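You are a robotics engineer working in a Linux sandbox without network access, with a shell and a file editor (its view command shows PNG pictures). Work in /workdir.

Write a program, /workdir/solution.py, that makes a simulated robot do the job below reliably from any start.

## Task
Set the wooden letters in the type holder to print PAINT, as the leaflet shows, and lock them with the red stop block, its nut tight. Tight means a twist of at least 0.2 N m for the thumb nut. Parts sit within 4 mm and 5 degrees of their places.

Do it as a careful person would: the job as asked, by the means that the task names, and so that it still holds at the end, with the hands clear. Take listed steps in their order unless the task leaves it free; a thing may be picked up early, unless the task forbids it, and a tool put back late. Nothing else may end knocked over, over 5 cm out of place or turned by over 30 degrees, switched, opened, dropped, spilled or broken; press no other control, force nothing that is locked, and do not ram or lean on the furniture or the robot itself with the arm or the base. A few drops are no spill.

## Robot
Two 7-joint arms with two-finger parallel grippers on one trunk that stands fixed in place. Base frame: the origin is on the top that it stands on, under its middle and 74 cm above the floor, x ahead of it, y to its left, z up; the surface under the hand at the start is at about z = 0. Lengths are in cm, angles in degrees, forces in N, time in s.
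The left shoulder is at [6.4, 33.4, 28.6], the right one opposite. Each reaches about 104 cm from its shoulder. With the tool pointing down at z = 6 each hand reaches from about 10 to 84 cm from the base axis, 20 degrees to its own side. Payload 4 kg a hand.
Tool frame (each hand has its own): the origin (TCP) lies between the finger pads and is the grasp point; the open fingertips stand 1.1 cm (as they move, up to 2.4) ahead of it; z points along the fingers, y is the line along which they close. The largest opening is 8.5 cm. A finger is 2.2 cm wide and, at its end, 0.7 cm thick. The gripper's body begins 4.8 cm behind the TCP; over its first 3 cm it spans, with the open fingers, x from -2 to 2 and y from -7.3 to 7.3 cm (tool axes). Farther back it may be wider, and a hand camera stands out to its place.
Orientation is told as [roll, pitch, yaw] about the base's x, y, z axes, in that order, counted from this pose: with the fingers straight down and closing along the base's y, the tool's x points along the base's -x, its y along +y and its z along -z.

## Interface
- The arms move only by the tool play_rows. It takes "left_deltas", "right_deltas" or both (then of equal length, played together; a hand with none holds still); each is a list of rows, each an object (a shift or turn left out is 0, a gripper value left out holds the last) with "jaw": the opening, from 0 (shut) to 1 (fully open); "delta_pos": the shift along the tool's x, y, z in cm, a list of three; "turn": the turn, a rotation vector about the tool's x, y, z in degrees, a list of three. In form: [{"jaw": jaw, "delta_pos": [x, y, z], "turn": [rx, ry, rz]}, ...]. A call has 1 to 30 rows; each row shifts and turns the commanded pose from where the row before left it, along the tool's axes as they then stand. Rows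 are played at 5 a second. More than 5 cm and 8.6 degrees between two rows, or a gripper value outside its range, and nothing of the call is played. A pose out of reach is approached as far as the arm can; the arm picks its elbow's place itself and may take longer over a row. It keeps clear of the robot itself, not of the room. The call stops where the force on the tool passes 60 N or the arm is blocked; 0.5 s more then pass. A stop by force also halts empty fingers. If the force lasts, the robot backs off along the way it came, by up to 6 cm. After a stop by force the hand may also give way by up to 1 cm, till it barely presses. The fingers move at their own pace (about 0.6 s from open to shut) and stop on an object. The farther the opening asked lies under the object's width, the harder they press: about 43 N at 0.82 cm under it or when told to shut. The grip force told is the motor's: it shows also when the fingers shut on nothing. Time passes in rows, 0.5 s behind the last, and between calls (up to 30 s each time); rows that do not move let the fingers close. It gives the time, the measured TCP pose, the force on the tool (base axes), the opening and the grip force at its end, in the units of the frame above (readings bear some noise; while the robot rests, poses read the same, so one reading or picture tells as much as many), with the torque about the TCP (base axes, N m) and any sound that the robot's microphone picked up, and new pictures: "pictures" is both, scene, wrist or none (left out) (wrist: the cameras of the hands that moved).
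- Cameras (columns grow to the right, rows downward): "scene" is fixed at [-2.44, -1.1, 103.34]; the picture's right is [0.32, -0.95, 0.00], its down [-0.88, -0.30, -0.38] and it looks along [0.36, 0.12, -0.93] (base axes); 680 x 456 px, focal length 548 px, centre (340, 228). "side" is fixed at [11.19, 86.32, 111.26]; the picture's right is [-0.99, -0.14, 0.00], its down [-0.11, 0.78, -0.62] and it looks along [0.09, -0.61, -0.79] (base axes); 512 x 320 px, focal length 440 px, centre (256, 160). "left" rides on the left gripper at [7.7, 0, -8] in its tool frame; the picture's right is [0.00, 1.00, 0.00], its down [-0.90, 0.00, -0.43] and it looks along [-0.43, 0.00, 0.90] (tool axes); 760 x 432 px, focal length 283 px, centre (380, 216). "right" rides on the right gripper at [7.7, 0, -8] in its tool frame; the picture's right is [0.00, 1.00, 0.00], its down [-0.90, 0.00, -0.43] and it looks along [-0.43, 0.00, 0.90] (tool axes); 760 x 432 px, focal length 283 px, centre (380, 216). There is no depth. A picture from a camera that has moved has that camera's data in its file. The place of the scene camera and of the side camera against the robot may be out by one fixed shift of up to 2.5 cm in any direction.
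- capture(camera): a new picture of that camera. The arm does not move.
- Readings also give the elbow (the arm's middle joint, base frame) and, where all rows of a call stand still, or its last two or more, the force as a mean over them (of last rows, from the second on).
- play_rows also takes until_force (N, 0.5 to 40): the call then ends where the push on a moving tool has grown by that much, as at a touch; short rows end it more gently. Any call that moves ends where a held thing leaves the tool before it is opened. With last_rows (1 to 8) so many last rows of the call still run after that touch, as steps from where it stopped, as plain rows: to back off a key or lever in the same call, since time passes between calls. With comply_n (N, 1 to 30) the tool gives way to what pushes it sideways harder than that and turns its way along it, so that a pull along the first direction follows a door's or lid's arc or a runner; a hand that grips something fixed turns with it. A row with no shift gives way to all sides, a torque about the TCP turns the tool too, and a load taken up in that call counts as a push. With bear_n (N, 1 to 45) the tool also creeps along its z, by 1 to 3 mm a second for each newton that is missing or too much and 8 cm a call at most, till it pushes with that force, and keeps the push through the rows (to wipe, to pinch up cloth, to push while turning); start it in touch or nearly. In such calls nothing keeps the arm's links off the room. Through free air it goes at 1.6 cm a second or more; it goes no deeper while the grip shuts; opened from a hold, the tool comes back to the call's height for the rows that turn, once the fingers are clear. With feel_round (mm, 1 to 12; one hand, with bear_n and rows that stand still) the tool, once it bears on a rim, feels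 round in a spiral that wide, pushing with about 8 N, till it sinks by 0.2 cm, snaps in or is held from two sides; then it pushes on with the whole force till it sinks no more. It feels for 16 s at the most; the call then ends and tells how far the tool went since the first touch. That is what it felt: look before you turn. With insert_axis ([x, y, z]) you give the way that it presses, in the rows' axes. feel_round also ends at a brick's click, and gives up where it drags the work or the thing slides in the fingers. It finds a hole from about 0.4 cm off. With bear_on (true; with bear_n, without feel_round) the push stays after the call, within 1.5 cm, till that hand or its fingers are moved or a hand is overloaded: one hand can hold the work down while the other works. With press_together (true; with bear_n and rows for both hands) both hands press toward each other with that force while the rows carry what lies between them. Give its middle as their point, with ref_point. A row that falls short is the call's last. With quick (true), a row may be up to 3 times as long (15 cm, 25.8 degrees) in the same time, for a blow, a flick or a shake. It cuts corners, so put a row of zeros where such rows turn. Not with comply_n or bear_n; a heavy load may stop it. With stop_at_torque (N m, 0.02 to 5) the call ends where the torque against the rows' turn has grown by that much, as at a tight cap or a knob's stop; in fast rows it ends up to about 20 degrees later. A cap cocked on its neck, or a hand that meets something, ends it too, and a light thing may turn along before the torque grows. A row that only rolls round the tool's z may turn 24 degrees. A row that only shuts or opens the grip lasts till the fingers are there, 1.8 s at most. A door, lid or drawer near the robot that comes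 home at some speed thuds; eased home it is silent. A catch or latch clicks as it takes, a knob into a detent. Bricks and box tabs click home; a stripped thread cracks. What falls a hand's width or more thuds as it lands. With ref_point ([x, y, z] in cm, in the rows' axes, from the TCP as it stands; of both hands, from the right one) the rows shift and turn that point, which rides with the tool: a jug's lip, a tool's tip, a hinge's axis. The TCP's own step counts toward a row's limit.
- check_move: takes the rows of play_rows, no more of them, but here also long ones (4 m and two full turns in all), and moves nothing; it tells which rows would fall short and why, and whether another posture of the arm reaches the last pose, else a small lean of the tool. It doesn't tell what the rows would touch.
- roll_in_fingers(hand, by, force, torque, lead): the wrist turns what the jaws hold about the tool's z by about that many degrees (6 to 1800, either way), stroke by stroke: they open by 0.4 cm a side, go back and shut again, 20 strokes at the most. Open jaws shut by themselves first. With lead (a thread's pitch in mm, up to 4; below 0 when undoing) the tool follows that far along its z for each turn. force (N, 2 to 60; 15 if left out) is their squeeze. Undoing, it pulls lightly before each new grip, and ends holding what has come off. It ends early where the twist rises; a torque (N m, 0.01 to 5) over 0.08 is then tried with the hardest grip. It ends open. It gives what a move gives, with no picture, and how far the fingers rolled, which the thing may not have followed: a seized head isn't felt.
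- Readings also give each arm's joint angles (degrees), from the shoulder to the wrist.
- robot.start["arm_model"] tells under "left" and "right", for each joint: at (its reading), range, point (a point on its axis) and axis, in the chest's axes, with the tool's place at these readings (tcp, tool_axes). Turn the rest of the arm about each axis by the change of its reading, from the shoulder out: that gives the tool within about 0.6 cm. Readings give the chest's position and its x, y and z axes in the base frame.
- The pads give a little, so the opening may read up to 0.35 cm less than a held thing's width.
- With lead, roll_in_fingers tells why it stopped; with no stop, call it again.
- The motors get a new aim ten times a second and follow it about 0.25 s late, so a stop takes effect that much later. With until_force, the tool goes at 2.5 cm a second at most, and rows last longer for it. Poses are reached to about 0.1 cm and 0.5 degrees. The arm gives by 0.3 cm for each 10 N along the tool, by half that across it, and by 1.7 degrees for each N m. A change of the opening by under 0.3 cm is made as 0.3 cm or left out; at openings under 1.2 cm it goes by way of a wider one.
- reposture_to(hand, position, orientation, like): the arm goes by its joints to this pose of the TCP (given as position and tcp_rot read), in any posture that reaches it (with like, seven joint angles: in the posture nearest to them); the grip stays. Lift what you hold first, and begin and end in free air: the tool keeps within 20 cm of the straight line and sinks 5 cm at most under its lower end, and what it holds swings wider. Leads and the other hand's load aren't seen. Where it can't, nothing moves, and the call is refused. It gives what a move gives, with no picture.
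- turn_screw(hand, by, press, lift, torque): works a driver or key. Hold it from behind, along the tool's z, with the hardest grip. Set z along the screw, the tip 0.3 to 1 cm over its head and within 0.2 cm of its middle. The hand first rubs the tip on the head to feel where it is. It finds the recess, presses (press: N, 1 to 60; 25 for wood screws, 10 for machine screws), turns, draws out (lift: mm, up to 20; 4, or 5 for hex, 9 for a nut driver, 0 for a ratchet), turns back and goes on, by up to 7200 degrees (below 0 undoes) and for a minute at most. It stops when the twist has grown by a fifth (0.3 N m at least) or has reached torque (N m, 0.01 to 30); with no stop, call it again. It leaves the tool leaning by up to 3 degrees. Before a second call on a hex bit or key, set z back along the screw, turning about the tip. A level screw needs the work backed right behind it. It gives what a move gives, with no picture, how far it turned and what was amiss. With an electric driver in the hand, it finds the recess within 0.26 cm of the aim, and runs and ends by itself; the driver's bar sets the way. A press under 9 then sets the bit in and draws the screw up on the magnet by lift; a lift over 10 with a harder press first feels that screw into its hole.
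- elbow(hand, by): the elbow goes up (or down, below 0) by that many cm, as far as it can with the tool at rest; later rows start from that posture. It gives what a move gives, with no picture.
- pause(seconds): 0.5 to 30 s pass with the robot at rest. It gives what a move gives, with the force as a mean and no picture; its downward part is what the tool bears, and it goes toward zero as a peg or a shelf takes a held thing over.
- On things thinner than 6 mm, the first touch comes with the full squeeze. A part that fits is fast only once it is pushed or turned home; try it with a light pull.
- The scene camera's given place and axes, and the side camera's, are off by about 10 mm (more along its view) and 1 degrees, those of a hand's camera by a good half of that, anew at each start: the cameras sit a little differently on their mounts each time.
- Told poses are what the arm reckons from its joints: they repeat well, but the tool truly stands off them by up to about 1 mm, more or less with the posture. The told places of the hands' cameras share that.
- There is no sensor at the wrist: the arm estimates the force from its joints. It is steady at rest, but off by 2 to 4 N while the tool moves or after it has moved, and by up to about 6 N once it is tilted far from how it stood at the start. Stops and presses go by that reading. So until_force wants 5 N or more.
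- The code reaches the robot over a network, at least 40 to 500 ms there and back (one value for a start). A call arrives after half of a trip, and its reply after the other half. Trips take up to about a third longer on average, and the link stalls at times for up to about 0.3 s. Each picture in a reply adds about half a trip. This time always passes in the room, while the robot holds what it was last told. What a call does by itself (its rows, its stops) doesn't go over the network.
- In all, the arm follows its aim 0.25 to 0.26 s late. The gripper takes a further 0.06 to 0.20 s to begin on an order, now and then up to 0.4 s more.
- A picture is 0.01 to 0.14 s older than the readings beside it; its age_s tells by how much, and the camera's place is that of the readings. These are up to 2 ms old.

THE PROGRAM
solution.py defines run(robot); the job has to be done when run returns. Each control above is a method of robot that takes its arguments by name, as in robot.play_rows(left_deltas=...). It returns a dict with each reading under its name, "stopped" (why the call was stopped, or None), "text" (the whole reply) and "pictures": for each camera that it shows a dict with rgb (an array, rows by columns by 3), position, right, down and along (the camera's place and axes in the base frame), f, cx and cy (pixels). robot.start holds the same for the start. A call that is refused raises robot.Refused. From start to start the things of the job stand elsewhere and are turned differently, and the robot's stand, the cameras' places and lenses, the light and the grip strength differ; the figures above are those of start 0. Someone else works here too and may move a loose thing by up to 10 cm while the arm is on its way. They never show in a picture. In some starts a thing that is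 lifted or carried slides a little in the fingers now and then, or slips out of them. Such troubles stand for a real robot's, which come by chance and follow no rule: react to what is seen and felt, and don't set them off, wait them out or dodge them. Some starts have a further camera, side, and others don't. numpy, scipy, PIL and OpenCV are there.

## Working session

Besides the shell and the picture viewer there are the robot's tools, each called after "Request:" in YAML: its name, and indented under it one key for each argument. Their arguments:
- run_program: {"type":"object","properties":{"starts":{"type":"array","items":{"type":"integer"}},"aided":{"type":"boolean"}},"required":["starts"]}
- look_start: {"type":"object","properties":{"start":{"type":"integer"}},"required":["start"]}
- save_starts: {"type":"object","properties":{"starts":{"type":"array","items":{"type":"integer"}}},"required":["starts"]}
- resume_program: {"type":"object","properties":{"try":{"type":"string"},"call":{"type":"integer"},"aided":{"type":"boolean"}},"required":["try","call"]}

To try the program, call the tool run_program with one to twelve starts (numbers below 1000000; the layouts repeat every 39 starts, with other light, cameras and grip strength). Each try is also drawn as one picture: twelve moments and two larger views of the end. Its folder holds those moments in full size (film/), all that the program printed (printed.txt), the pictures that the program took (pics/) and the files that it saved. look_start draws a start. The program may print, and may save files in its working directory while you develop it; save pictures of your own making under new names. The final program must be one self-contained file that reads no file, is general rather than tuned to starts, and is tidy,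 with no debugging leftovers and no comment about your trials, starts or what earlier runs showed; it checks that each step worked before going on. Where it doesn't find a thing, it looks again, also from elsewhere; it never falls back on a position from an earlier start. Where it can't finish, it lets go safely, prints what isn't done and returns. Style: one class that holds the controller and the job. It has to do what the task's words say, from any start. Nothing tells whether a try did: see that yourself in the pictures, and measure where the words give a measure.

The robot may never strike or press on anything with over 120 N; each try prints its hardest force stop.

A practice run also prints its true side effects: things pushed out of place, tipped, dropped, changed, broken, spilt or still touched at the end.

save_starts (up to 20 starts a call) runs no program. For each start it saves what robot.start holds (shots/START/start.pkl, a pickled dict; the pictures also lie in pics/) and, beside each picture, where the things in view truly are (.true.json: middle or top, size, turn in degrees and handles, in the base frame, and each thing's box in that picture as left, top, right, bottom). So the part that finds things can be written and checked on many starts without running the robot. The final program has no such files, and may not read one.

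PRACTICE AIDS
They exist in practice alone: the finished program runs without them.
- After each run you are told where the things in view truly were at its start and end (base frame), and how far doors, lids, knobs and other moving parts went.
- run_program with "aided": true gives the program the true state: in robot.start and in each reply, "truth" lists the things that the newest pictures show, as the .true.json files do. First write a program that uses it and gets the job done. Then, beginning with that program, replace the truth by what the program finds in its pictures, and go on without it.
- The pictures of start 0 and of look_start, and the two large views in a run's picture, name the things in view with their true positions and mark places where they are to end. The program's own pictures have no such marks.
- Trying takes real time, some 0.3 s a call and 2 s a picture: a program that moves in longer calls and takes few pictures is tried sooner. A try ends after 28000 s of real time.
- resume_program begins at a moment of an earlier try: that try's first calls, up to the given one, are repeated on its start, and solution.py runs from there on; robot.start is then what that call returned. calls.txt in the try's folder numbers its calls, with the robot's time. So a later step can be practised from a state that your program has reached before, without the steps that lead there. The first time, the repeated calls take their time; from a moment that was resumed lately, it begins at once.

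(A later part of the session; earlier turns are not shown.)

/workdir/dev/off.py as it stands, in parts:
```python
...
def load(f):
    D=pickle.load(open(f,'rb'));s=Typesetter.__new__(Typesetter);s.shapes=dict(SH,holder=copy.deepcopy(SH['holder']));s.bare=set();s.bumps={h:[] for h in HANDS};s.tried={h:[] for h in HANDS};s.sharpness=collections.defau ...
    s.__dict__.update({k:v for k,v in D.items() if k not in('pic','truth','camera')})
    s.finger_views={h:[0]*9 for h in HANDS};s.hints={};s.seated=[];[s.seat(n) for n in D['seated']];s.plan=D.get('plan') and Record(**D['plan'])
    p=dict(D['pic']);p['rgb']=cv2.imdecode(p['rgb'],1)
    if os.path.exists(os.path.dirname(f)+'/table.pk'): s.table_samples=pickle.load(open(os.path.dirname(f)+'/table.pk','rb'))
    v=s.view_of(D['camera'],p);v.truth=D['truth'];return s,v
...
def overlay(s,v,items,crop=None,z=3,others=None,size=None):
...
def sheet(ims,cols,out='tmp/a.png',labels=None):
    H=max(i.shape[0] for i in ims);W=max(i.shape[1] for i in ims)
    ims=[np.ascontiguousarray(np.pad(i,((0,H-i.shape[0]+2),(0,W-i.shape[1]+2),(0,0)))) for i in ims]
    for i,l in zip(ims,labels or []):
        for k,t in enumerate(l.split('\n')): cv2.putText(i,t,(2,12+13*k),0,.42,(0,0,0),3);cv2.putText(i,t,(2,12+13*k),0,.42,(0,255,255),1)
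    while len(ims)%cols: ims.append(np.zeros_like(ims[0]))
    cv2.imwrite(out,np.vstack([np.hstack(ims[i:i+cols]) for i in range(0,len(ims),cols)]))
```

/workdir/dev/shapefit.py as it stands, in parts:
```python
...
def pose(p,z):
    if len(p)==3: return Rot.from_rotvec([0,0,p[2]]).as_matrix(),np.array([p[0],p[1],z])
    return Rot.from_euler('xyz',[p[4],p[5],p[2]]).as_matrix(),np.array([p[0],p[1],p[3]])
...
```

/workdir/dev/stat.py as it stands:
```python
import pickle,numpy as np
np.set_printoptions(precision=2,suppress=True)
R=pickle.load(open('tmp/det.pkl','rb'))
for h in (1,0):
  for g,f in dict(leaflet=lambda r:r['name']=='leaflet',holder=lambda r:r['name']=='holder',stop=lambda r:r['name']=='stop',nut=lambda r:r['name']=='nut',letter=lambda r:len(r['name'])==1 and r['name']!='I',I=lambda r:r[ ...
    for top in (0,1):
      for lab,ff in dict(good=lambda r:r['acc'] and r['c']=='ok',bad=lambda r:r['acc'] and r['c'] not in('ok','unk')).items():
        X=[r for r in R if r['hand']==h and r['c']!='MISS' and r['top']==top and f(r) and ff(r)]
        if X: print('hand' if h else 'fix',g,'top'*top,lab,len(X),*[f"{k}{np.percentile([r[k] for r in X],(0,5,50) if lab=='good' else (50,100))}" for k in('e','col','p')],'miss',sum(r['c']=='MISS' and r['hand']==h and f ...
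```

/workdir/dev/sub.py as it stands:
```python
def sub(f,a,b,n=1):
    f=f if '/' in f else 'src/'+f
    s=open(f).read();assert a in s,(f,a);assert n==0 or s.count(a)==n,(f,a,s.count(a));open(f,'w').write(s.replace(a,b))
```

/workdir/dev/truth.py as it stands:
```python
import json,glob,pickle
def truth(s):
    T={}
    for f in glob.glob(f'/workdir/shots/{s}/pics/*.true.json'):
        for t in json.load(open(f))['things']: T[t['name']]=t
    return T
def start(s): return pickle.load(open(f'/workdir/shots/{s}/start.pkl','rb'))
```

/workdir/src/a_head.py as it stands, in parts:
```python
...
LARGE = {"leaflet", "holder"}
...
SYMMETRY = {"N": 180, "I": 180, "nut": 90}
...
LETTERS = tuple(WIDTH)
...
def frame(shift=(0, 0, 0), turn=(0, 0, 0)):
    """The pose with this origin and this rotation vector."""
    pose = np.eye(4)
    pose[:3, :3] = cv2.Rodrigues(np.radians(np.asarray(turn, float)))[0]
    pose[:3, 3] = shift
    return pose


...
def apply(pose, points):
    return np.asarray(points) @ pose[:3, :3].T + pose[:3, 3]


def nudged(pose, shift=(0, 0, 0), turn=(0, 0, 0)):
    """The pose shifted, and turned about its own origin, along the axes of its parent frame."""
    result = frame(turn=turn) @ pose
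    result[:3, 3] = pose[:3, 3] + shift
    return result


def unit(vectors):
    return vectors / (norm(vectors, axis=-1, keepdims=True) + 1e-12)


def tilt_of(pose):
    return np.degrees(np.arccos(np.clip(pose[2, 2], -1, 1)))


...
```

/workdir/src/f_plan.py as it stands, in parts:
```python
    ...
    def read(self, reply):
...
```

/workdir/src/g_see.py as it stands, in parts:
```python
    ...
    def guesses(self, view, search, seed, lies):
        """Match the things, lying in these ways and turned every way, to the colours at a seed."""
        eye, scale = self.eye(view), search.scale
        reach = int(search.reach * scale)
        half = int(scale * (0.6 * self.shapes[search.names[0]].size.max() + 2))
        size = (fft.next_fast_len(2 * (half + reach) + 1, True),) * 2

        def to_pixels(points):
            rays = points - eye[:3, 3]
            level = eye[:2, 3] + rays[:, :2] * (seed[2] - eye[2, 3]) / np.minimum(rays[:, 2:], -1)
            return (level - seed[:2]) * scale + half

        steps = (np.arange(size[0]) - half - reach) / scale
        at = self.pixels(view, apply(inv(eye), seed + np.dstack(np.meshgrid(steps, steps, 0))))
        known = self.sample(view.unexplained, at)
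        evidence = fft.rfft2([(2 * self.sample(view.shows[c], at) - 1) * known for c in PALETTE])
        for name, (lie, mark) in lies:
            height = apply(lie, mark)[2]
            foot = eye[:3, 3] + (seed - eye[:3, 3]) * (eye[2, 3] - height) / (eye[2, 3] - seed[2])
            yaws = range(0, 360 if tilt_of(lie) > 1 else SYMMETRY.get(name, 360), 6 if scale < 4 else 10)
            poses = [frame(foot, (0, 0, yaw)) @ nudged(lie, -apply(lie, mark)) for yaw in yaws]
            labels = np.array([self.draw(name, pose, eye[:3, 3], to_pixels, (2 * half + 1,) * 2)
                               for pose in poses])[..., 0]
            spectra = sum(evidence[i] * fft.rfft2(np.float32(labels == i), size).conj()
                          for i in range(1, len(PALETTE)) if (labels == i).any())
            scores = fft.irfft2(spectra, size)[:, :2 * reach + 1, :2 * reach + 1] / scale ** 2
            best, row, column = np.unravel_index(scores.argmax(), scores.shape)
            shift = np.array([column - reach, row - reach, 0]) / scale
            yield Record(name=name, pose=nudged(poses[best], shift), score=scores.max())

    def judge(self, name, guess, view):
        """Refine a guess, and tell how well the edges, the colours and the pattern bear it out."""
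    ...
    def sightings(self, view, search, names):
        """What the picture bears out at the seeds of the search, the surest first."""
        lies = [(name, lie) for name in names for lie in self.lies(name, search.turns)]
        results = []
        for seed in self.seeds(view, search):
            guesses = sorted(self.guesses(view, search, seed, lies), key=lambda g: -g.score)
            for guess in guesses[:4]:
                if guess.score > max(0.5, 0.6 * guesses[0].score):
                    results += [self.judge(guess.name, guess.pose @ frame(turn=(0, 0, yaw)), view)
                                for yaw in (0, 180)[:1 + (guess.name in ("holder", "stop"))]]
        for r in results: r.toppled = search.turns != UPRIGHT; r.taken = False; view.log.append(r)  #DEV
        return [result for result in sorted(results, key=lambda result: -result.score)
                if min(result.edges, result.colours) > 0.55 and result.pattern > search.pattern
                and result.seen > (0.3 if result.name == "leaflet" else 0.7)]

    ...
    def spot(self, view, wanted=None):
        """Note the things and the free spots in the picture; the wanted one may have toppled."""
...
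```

View /workdir/tmp/a.png

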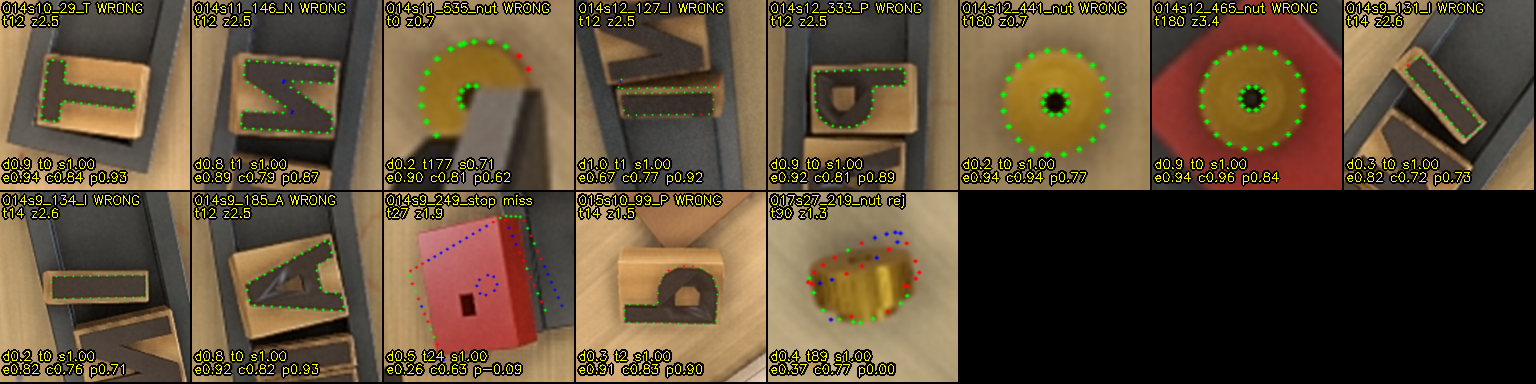

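```bash
cd /workdir && cat > tmp/e.py <<'E'
exec(open('dev/sub.py').read())
sub('g_see.py','''            best, row, column = np.unravel_index(scores.argmax(), scores.shape)
            shift = np.array([column - reach, row - reach, 0]) / scale
            yield Record(name=name, pose=nudged(poses[best], shift), score=scores.max())
''','''            tops = scores.max(axis=(1, 2))
            peaks = np.flatnonzero(tops == ndimage.maximum_filter1d(tops, 5, mode="wrap"))
            for best in peaks[np.argsort(-tops[peaks])][:1 if name in LETTERS else 3]:
                row, column = np.unravel_index(scores[best].argmax(), scores[best].shape)
                shift = np.array([column - reach, row - reach, 0]) / scale
                yield Record(name=name, pose=nudged(poses[best], shift), score=tops[best])
''')
sub('g_see.py','''            for guess in guesses[:4]:
                if guess.score > max(0.5, 0.6 * guesses[0].score):
                    results += [self.judge(guess.name, guess.pose @ frame(turn=(0, 0, yaw)), view)
                                for yaw in (0, 180)[:1 + (guess.name in ("holder", "stop"))]]
''','''            results += [self.judge(guess.name, guess.pose, view)
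                        for guess in guesses[:3 + len(search.turns)]
                        if guess.score > max(0.5, 0.6 * guesses[0].score)]
''')
sub('g_see.py','''            yaws = range(0, 360 if tilt_of(lie) > 1 else SYMMETRY.get(name, 360), 6 if scale < 4 else 10)
            poses = [frame(foot, (0, 0, yaw)) @ nudged(lie, -apply(lie, mark)) for yaw in yaws]
''','''            period = SYMMETRY.get(name, 360) if abs(lie[2, 2]) > 0.99 else 360
            poses = [frame(foot, (0, 0, yaw)) @ nudged(lie, -apply(lie, mark))
                     for yaw in range(0, period, 6 if name in LARGE else 10)]
''')
E
python tmp/e.py; python dev/want.py cases/014*stop* cases/014*nut* cases/017s2[37]*nut*; cp tmp/a.png tmp/b.png;  python dev/det.py 'range(39)' && python dev/stat.py | grep -v 'letter\| I '
```

```text
Counter({'ok': 44, 'WRONG': 3, 'rej': 1}) dt 1.4886073628333334 2.9180161079999998
hand {('FALSE', 0): 5471, ('ok', 1): 403, ('ok', 0): 249, ('YAW', 0): 148, ('LIE', 0): 33, ('MISS', 0): 3, ('FALSE', 1): 5, ('unk', 0): 2}
fixed {('ok', 0): 249, ('ok', 1): 512, ('YAW', 0): 348, ('FALSE', 0): 2274, ('MISS', 0): 219, ('FALSE', 1): 13, ('YAW', 1): 1, ('unk', 0): 8, ('unk', 1): 1, ('LIE', 1): 1, ('LIE', 0): 2}
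dt 3.66198311494126
hand leaflet  good 74 e[0.63 0.72 0.89] col[0.7  0.77 0.82] p[0.47 0.49 0.59] miss 0
hand holder  good 38 e[0.73 0.8  0.96] col[0.88 0.94 0.96] p[0.17 0.19 0.29] miss 0
hand stop  good 33 e[0.63 0.78 0.95] col[0.83 0.88 0.95] p[0.76 0.78 0.84] miss 0
hand nut  good 30 e[0.71 0.73 0.85] col[0.73 0.78 0.89] p[0.54 0.66 0.77] miss 1
fix leaflet  good 70 e[0.63 0.78 0.91] col[0.74 0.8  0.85] p[0.42 0.48 0.59] miss 0
fix leaflet  bad 1 e[0.66 0.66] col[0.81 0.81] p[0.63 0.63] miss 0
fix holder  good 62 e[0.55 0.75 0.89] col[0.79 0.86 0.91] p[0.16 0.19 0.35] miss 6
fix stop  good 67 e[0.67 0.82 0.94] col[0.74 0.83 0.95] p[0.2  0.28 0.71] miss 0
fix stop  bad 1 e[0.77 0.77] col[0.91 0.91] p[0.19 0.19] miss 0
fix nut  good 63 e[0.66 0.7  0.82] col[0.75 0.82 0.89] p[0.14 0.36 0.61] miss 8
fix nut  bad 1 e[0.57 0.57] col[0.88 0.88] p[0.54 0.54] miss 8
```

View /workdir/tmp/b.png

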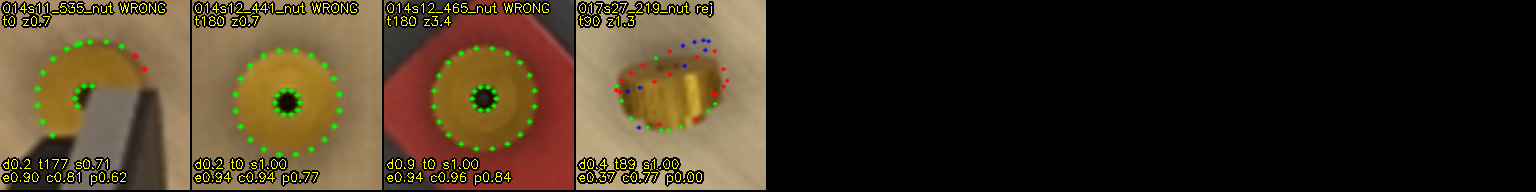

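```bash
cd /workdir && cat > tmp/t.py <<'E'
exec(open('dev/off.py').read())
import multiprocessing as mp
C=[]
for f in sorted(glob.glob('runs/017_start27/v*left.pkl')+glob.glob('runs/017_start27/v*right.pkl')):
    n=int(os.path.basename(f)[1:4])
    if n<215: continue
    D=pickle.load(open(f,'rb'));t=[t for t in D['truth'] if t['name']=='thumb nut']
    if not t or D['held']: continue
    t=t[0];d=np.array(D['pic']['position'])-t['centre'];C.append((norm(d),f,t,unit(d)))
C.sort(key=lambda c:c[0]);U=[]
for c in C:
    if c[0]<36 and not any(c[3]@w[3]>.995 and abs(c[0]-w[0])<5 for w in U): U.append(c)
def job(c):
    d,f,t,u=c;n='nut'
    s,v=load(f);s.things.pop(n,None);s.spot(v,n);R=[r for r in v.log if r.name==n];r=max(R,key=lambda r:(r.taken,r.score))
    return overlay(s,v,[(n,r.pose)],8,z=5,others={},size=190),f"{f[-14:-4]} d{d:.0f} {r.taken}\nt{tilt_of(r.pose):.0f} y{np.degrees(np.arctan2(r.pose[1,2],r.pose[0,2])):.0f} e{r.edges:.2f} c{r.colours:.2f}"
with mp.Pool(2) as p: R=p.map(job,U[:24],1)
sheet([r[0] for r in R],8,labels=[r[1] for r in R])
E
python tmp/t.py
```

```text
multiprocessing.pool.RemoteTraceback: 
"""
Traceback (most recent call last):
  File "/workdir/tmp/t.py", line 15, in job
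    s,v=load(f);s.things.pop(n,None);s.spot(v,n);R=[r for r in v.log if r.name==n];r=max(R,key=lambda r:(r.taken,r.score))
                                                                                     ~~~^^^^^^^^^^^^^^^^^^^^^^^^^^^^^^^^^^
ValueError: max() iterable argument is empty
"""

The above exception was the direct cause of the following exception:

Traceback (most recent call last):
  File "/workdir/tmp/t.py", line 17, in <module>
    with mp.Pool(2) as p: R=p.map(job,U[:24],1)
                            ~~~~~^^^^^^^^^^^^^^
ValueError: max() iterable argument is empty
```

View /workdir/tmp/a.png

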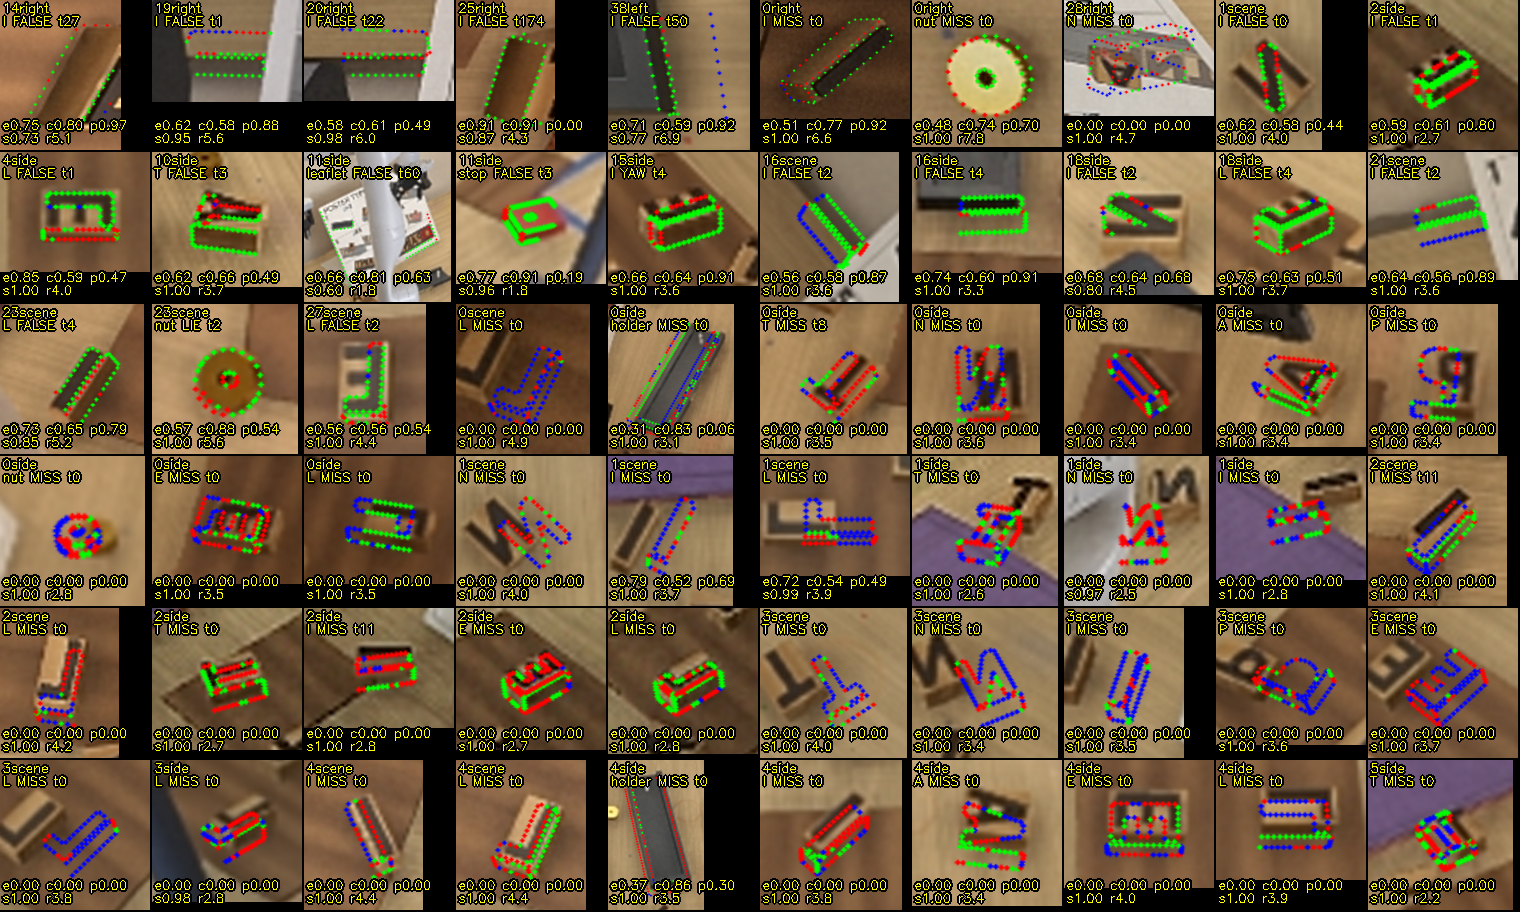

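```bash
cd /workdir && ls && wc -l src/*.py && cat dev/build.sh
```

```text
__pycache__
cases
dev
pics
runs
shots
solution.py
src
start0
tmp
  187 src/a_head.py
   39 src/b_init.py
  108 src/c_models.py
  133 src/d_fit.py
  115 src/e_arm.py
  164 src/f_plan.py
  281 src/g_see.py
  392 src/h_job.py
 1419 total
#!/bin/bash
# usage: build.sh dev|true|final
cd /workdir
if [ $1 = final ]; then cat src/[a-z]_*.py | grep -v '#DEV' > solution.py
else cat src/[a-z]_*.py > solution.py; echo "TRUE_SPOT=$([ $1 = true ] && echo True || echo False)" >> solution.py; cat dev/tail.py $2 >> solution.py; fi
python -m py_compile solution.py && wc -l solution.py
```

```bash
cd /workdir && cat src/a_head.py src/b_init.py src/c_models.py
```

```text
"""Set the letters T, N, I, A, P in the type holder and lock them with stop block and nut.

Lengths are in cm and angles in degrees. A pose is a 4 x 4 matrix, in the base frame unless
it is said otherwise. The holder's x axis runs along its channel, toward the open end.
"""
import collections
import contextlib
import functools
import itertools
from types import SimpleNamespace as Record

import cv2
import numpy as np
from numpy.linalg import inv, norm
from scipy import fft, ndimage
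from scipy.spatial.distance import cdist
from scipy.spatial.transform import Rotation

HANDS = ("left", "right")
ORDER = ("T", "N", "I", "A", "P", "stop", "nut")
LARGE = {"leaflet", "holder"}

# The handling.
TIGHT = 0.2         # the least twist for the nut, in N m
ATTEMPTS = 12       # how often a part is tackled at the most
STANDOFF = 9.0      # how far from its grip a hand stops to look
WAITING = 33.0      # at what height a hand waits
CARRY = 4.5         # how high over its goal a part is carried
JAW_PLAY = 0.9      # how much wider than a part the jaws open around it
ENTRY = {"letter": (0.6, 0, 0), "stop": (0.22, 0, 0), "nut": (0, 0, 0.6)}   # off their places

# The parts.
FLOOR, WALL, END, STUD, STUD_TOP = 0.9, 1.8, -11.0, 8.8, 3.4
DEPTH = 4.8
WIDTH = {"T": 3.4, "N": 3.7, "I": 1.5, "A": 4.0, "P": 3.2, "E": 2.9, "L": 2.6}
GLYPH = {
    "T": [(-1.44, 2.15), (-1.44, 1.3), (-.43, 1.3), (-.43, -2.15), (.43, -2.15), (.43, 1.3),
          (1.44, 1.3), (1.44, 2.15)],
    "N": [(-1.6, 2.15), (-1.6, -2.15), (-.7, -2.15), (.77, .45), (.77, -2.15), (1.6, -2.15),
          (1.6, 2.15), (.7, 2.15), (-.77, -.45), (-.77, 2.15)],
    "I": [(-.5, 2.15), (-.5, -2.15), (.5, -2.15), (.5, 2.15)],
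    "A": [(-.49, 2.15), (-1.75, -2.15), (-.88, -2.15), (-.62, -1.28), (.62, -1.28),
          (.88, -2.15), (1.75, -2.15), (.49, 2.15)],
    "P": [(1.36, 2.14), (-.3, 2.14), (-1.02, 1.83), (-1.33, 1.18), (-1.33, .36), (-1.04, -.3),
          (-.3, -.61), (.56, -.61), (.56, -2.15), (1.36, -2.15)],
    "E": [(-1.2, 2.15), (-1.2, 1.3), (.37, 1.3), (.37, .43), (-.91, .43), (-.91, -.38),
          (.37, -.38), (.37, -1.3), (-1.2, -1.3), (-1.2, -2.15), (1.2, -2.15), (1.2, 2.15)],
    "L": [(.24, 2.15), (.24, -1.3), (-1.05, -1.3), (-1.05, -2.15), (1.05, -2.15), (1.05, 2.15)],
}
P_COUNTER = [(.5, 1.3), (-.2, 1.3), (-.52, .97), (-.52, .55), (-.2, .22), (.5, .22)]
SYMMETRY = {"N": 180, "I": 180, "nut": 90}
PRINTS = [
    ("print", [(0.9, 1.85), (19.3, 1.85), (19.3, 7.25), (0.9, 7.25)]),
    ("red", [(13.9, 2.7), (18.3, 2.7), (18.3, 6.3), (13.9, 6.3)]),
    ("print", [(-16.1, 8.65), (-17.7, 5.1), (-3.9, 1.15), (-2.4, 4.7)]),
    ("red", [(-6.8, 5.7), (-7.7, 3.5), (-4.1, 2.5), (-3.4, 4.9)]),
    ("print", [(-18.8, 23.9), (-19.7, 21.8), (-11.3, 19.4), (-10.5, 21.6)]),
    ("red", [(4.1, 15.2), (3.2, 12.9), (6.3, 12.0), (7.0, 14.3)]),
]

# Edges to fit to: any, those that count only between two visible faces, the outlines of dark
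# things, the rims of holes and the outline of brass. For the last three a mix of red, green and
# blue is known to grow outward.
STYLES = ("any", "crease", "dark", "hole", "brass")
OUTWARD = np.array([(0, 0, 0), (0, 0, 0), (0.7, 0.3, 0), (0.7, 0.3, 0), (0, -1, 1.45)])

# The wall behind the leaflet and the shelf over it, as boxes measured from the leaflet's foot.
FURNITURE = np.array([((-200, 21, 0), (200, 99, 200)), ((-200, -3, 71.5), (200, 99, 200))])

# The robot. The fingers' outline is that of the open finger at -y, in the tool frame.
OPEN, HALF_FINGER = 8.5, 1.1
FINGER_OUTLINE = [
    ((1.169, -4.831, 0.684), (1.157, -4.22, 0.673), (0.79, 0.03, 0.61)),
    ((0.535, -4.154, 0.883), (-0.745, -4.156, 0.841), (-0.02, 0.91, 0.42)),
    ((-0.852, -4.155, 0.694), (-0.863, -4.151, -2.244), (-0.44, 0.9, 0.0)),
    ((0.88, -5.458, -2.265), (0.875, -5.456, -0.153), (0.63, -0.78, 0.0)),
    ((1.356, -5.304, -3.109), (1.356, -5.093, -2.929), (0.75, -0.43, 0.51)),
    ((0.868, -6.513, -3.42), (0.867, -5.928, -3.206), (0.69, -0.25, 0.68)),
    ((1.361, -6.763, -3.56), (1.361, -6.503, -3.552), (0.59, -0.03, 0.81)),
    ((1.359, -7.114, -3.828), (1.359, -6.914, -3.583), (0.79, -0.48, 0.39)),
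    ((1.377, -7.059, -5.172), (1.379, -7.192, -4.115), (0.73, -0.68, -0.09)),
    ((1.796, -2.945, -4.889), (1.804, -2.397, -5.528), (-0.04, 0.76, 0.65)),
]
POST = np.array([(0, 0, 2, 5.4), (0, 0, 7, 5.4), (5, 0, 11, 3.2), (-9, 0, 11, 5)]
                + [(-0.3 * z, 0, 11 + z, 3) for z in range(0, 80, 4)])

# Surface colours as mixtures: weight, mean and spread of (log red, log red/green, log green/blue)
# in a picture that is balanced so that the table top has TABLE_RGB.
TABLE_RGB = np.array([180.0, 145.0, 98.0])
BLURRED_GLYPH = (0.25, (4.68, .25, .33), (.16, .04, .06))
COLOURS = {
    "table": [(6, (5.24, .2, .37), (.13, .02, .03)), (1, (4.95, .22, .39), (.22, .025, .035))],
    "board": [(2, (4.9, .35, .41), (.14, .022, .03)), (.4, (4.55, .38, .44), (.22, .03, .04))],
    "block": [(1, (5.1, .3, .48), (.18, .03, .05)), (1, (4.7, .36, .57), (.25, .04, .06)),
              BLURRED_GLYPH],
    "dark": [(1, (4.28, .18, .17), (.22, .045, .06)), (.4, (3.85, .33, .38), (.3, .07, .11)),
             BLURRED_GLYPH],
    "grey": [(1, (4.33, .04, .08), (.22, .03, .03)), (.5, (3.9, .06, .11), (.4, .06, .08))],
    "red": [(1, (5.1, .95, .21), (.18, .17, .07)), (.5, (4.6, 1.1, .37), (.3, .2, .1))],
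    "brass": [(1, (4.95, .36, 1.05), (.3, .08, .17)), (.4, (5.45, .16, .65), (.12, .08, .15))],
    "white": [(1, (5.35, .08, .12), (.2, .035, .04))],
}

PALETTE = ("table", "wood", "red", "brass", "white", "dark", "grey", "hole", "print")  # light first

# How things are looked for: their names, the turns by which they may lie and how likely that
# is, the colour that gives them away and over how many cm it is pooled, the pixels per cm of the
# search, how far it goes from such a patch, and how well the pattern of light and dark must match.
Search = collections.namedtuple("Search", "names turns likely colour pool scale reach pattern")
LETTERS = tuple(WIDTH)
UPRIGHT = ((0, 0, 0),)
LEANING = ((24, 0, 0), (-24, 0, 0), (0, 24, 0), (0, -24, 0))
ON_EDGE = ((0, 90, 0), (0, -90, 0), (90, 0, 0))
SEARCHES = (
    Search(("leaflet",), UPRIGHT, 1, "red", 1.0, 2, 3, 0.35),
    Search(("holder",), UPRIGHT, 1, "print", 2.5, 2, 12, 0.1),
    Search(("stop",), UPRIGHT, 1, "red", 1.2, 4, 2.5, 0.1),
    Search(LETTERS, UPRIGHT, 1, "dark", 0.9, 5, 2, 0.4),
    Search(("nut",), UPRIGHT, 1, "brass", 0.8, 6, 1, 0.1),
    Search(("stop",), LEANING + ON_EDGE, 0.95, "red", 1.2, 4, 2.5, -1),
    Search(("nut",), ((0, 180, 0),), 0.95, "brass", 0.8, 6, 1, 0.1),
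    Search(("nut",), ((0, 35, 0), (0, 90, 0)), 0.9, "brass", 0.8, 12, 1, -1),
    Search(LETTERS, LEANING, 0.75, "dark", 0.9, 5, 2, 0.4),
    Search(LETTERS, (*ON_EDGE, (-90, 0, 0), (0, 180, 0)), 0.85, "block", 0.9, 5, 2, -1),
)


def frame(shift=(0, 0, 0), turn=(0, 0, 0)):
    """The pose with this origin and this rotation vector."""
    pose = np.eye(4)
    pose[:3, :3] = cv2.Rodrigues(np.radians(np.asarray(turn, float)))[0]
    pose[:3, 3] = shift
    return pose


def turn_of(pose):
    return Rotation.from_matrix(pose[..., :3, :3]).as_rotvec(degrees=True)


def apply(pose, points):
    return np.asarray(points) @ pose[:3, :3].T + pose[:3, 3]


def nudged(pose, shift=(0, 0, 0), turn=(0, 0, 0)):
    """The pose shifted, and turned about its own origin, along the axes of its parent frame."""
    result = frame(turn=turn) @ pose
    result[:3, 3] = pose[:3, 3] + shift
    return result


def unit(vectors):
    return vectors / (norm(vectors, axis=-1, keepdims=True) + 1e-12)


def tilt_of(pose):
    return np.degrees(np.arccos(np.clip(pose[2, 2], -1, 1)))


def levelled(pose):
    return frame(pose[:3, 3], (0, 0, np.degrees(np.arctan2(pose[1, 0], pose[0, 0]))))


def spun(pose, like):
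    """The pose turned about its own z, till its y comes as near as it can to that of like."""
    x, y, _ = like[:3, 1] @ pose[:3, :3]
    return pose @ frame(turn=(0, 0, np.degrees(np.arctan2(-x, y))))


def outside(box, points):
    """How far the points lie outside the box."""
    return norm(np.maximum(0, np.maximum(box[0] - points, points - box[1])), axis=-1)


def alike(poses, pose, angle=18):
    miss = inv(pose) @ poses
    return (norm(miss[..., :3, 3], axis=-1) < 3) & (norm(turn_of(miss), axis=-1) < angle)


def rectangle(x0, x1, y0, y1):
    return [(x0, y0), (x1, y0), (x1, y1), (x0, y1)]


def circle(radius, corners, x=0.0):
    angles = np.arange(corners) * 2 * np.pi / corners
    return np.c_[x + radius * np.cos(angles), radius * np.sin(angles)]


class Typesetter:
    """Sees the parts, plans and makes the arms' moves, and does the job.

    One hand works at a time while the other rests. A step that fails raises RuntimeError.
    """

    def __init__(self, robot):
        start = robot.start
        chest = frame(start["chest position"])
        chest[:3, :3] = np.array(start["chest axes"]).T
        self.robot = robot
        self.shapes = self.build_shapes()
        self.arms = {hand: self.arm_from(start["arm_model"][hand], chest) for hand in HANDS}
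        self.tool, self.joints, self.opening = {}, {}, {}
        self.read(start)
        self.hand = HANDS[0]
        self.rest = dict(self.joints)

        self.fixed_cameras = [camera for camera in start["pictures"] if camera not in HANDS]
        self.told_mount = {camera: np.eye(4) for camera in self.fixed_cameras}
        self.mount, self.table_samples = {}, {}
        self.calibrated = dict.fromkeys(HANDS, False)
        self.finger_views = {hand: [] for hand in HANDS}

        self.things = {}        # the poses of the things whose whereabouts are known
        self.sharpness = {}     # with how many pixels per cm these were seen
        self.hints = {}         # where to look first for the others
        self.held = {}          # the part in the working hand, with its pose in the tool frame
        self.plan = None        # how the present part is to be handled
        self.seated = []        # the parts that are done
        self.bare = set()       # spots where the table top was seen to be free
        self.tried = {hand: [] for hand in HANDS}       # grips that have led to a setback
        self.bumps = {hand: [] for hand in HANDS}       # postures that something is in the way of

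        self.places, reach = {"nut": frame((STUD, 0, FLOOR + self.shapes["stop"].size[2]))}, END
        for name in ORDER[:-1]:
            reach += self.shapes[name].size[0]
            self.places[name] = frame((reach - self.shapes[name].size[0] / 2, 0, FLOOR))

    # ---------------------------------------------------------------- shapes

    @staticmethod
    def add_edge(shape, a, b, normals, style):
        """Sample the edge between two faces; the first normal points away from a dark side."""
        count = max(1, int(round(norm(b - a) / shape.spacing)))
        for share in (np.arange(count) + 0.5) / count:
            shape.edges.append(np.r_[a + share * (b - a), (b - a) / count, normals[0],
                                     normals[1], STYLES.index(style)])

    @classmethod
    def add_prism(cls, shape, outline, low, high, colour, top=None, foot=None, sides=None):
        """Add an upright prism; top, foot and sides give the style of the edges to fit to."""
        up = np.array([0.0, 0.0, 1.0])
        ring = np.c_[outline, np.zeros(len(outline))]
        ahead = np.roll(ring, -1, axis=0)
        outward = unit(np.cross(ahead - ring, up))
        for a, b, normal, before in zip(ring, ahead, outward, np.roll(outward, 1, axis=0)):
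            wall = np.array([a + low * up, b + low * up, b + high * up, a + high * up])
            if colour and high > low:
                shape.faces.append((wall, normal, colour))
            for style, i, j, other in ((top, 3, 2, up), (foot, 0, 1, -up), (sides, 0, 3, before)):
                if style:
                    cls.add_edge(shape, wall[i], wall[j], (normal, other), style)
        if colour:
            shape.faces.append((ring + high * up, up, colour))
            if high > low:
                shape.faces.append((ring + low * up, -up, colour))

    @classmethod
    def build_shapes(cls):
        """Faces to draw, edges to fit and boxes to keep clear of, for everything in the job."""
        shapes = {}

        def new(name, spacing, *boxes):
            shapes[name] = Record(spacing=spacing, boxes=np.array(boxes, float), faces=[], edges=[])
            return lambda *args, **styles: cls.add_prism(shapes[name], *args, **styles)

        half = DEPTH / 2
        for name, width in WIDTH.items():
            add = new(name, 0.4, ((-width / 2, -half, 0), (width / 2, half, 2.0)))
            add(rectangle(-width / 2, width / 2, -half, half), 0, 1.97, "wood",
                top="crease", foot="any", sides="any")
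            add(GLYPH[name], 1.98, 2.3, "dark", top="dark", foot="dark")
            if name == "P":
                add(P_COUNTER, 2.15, 2.15, "wood")

        add = new("stop", 0.4, ((-3, -half, 0), (3, half, 1.8)))
        slot = rectangle(0.3, 1.3, -0.38, 0.38)
        add(slot, 0.02, 0.03, "hole", foot="hole")
        add(rectangle(-2.98, 2.98, -2.38, 2.38), 0.03, 1.77, "red",
            top="any", foot="any", sides="any")
        add(slot, 1.78, 1.78, "hole", top="hole")

        add = new("nut", 0.4, ((-1.3, -1.3, 0), (1.3, 1.3, 1.4)))
        add(circle(0.32, 10), 0, 0.01, "hole", foot="hole")
        for ring, low, high in ((circle(0.8, 12), 0, 0.4), (circle(1.3, 20), 0.4, 1.4)):
            add(ring, low, high, "brass", top="brass", foot="brass", sides="brass")
            add(ring, low, high, None, top="crease" if low else None, foot="crease")
        add(circle(0.32, 10), 1.4, 1.4, "hole", top="hole")

        add = new("holder", 0.6, ((-12.2, -3.6, 0), (12.2, 3.6, FLOOR)),
                  ((-12.2, -3.6, 0), (12.2, -2.45, WALL)), ((-12.2, 2.45, 0), (12.2, 3.6, WALL)),
                  ((-12.2, -3.6, 0), (END, 3.6, WALL)),
                  ((STUD - 0.3, -0.3, 0), (STUD + 0.3, 0.3, STUD_TOP)))
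        x, y, inner = 12.17, 3.58, 2.46
        add(rectangle(-x, x, -y, y), 0.05, FLOOR, "grey", foot="dark")
        add([(-x, -y), (x, -y), (x, -inner), (END, -inner), (END, inner), (x, inner), (x, y),
             (-x, y)], FLOOR, WALL - 0.03, "grey", top="any")
        add(circle(0.3, 8, STUD), FLOOR, STUD_TOP, "white")

        add = new("leaflet", 1.5, ((-21, 0, -12), (21, 29.7, 0)))
        add(rectangle(-21, 21, 0, 29.7), 0, 0, "white", top="any")
        for colour, outline in PRINTS:
            add(outline, 0, 0, colour, top="dark" if colour == "print" else None)

        new("fingers", 0.25)
        for (a, b, normal), side in itertools.product(np.array(FINGER_OUTLINE), (1, -1)):
            mirror = np.array([1, side, 1])
            cls.add_edge(shapes["fingers"], a * mirror, b * mirror,
                         (normal * mirror, -normal * mirror), "dark")

        for shape in shapes.values():
            shape.edges = np.array(shape.edges)
            if shape.faces:
                cls.index_faces(shape)
                shape.middle = shape.boxes[0].mean(axis=0)
                shape.size = shape.boxes[0, 1] - shape.boxes[0, 0]
        return shapes

    @staticmethod
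    def index_faces(shape):
        shape.corners = np.vstack([face[0] for face in shape.faces])
        shape.first = np.cumsum([0] + [len(face[0]) for face in shape.faces])
        shape.normals = np.array([face[1] for face in shape.faces])

    def seat(self, name):
        """Count the part as done, and from now on as a piece of the holder."""
        part, holder, shift = self.shapes[name], self.shapes["holder"], self.places[name][:3, 3]
        across = part.edges[(np.abs(unit(part.edges[:, 3:6])[:, 1]) > 0.9) & (part.edges[:, 12] != STYLES.index("crease"))]
        across[:, :3] += shift
        holder.edges = np.vstack([holder.edges, across])
        holder.boxes = np.vstack([holder.boxes, part.boxes + shift])
        holder.faces += [(corners + shift, normal, colour) for corners, normal, colour in part.faces]
        self.index_faces(holder)
        self.seated.append(name)
        self.things.pop(name, None)
```

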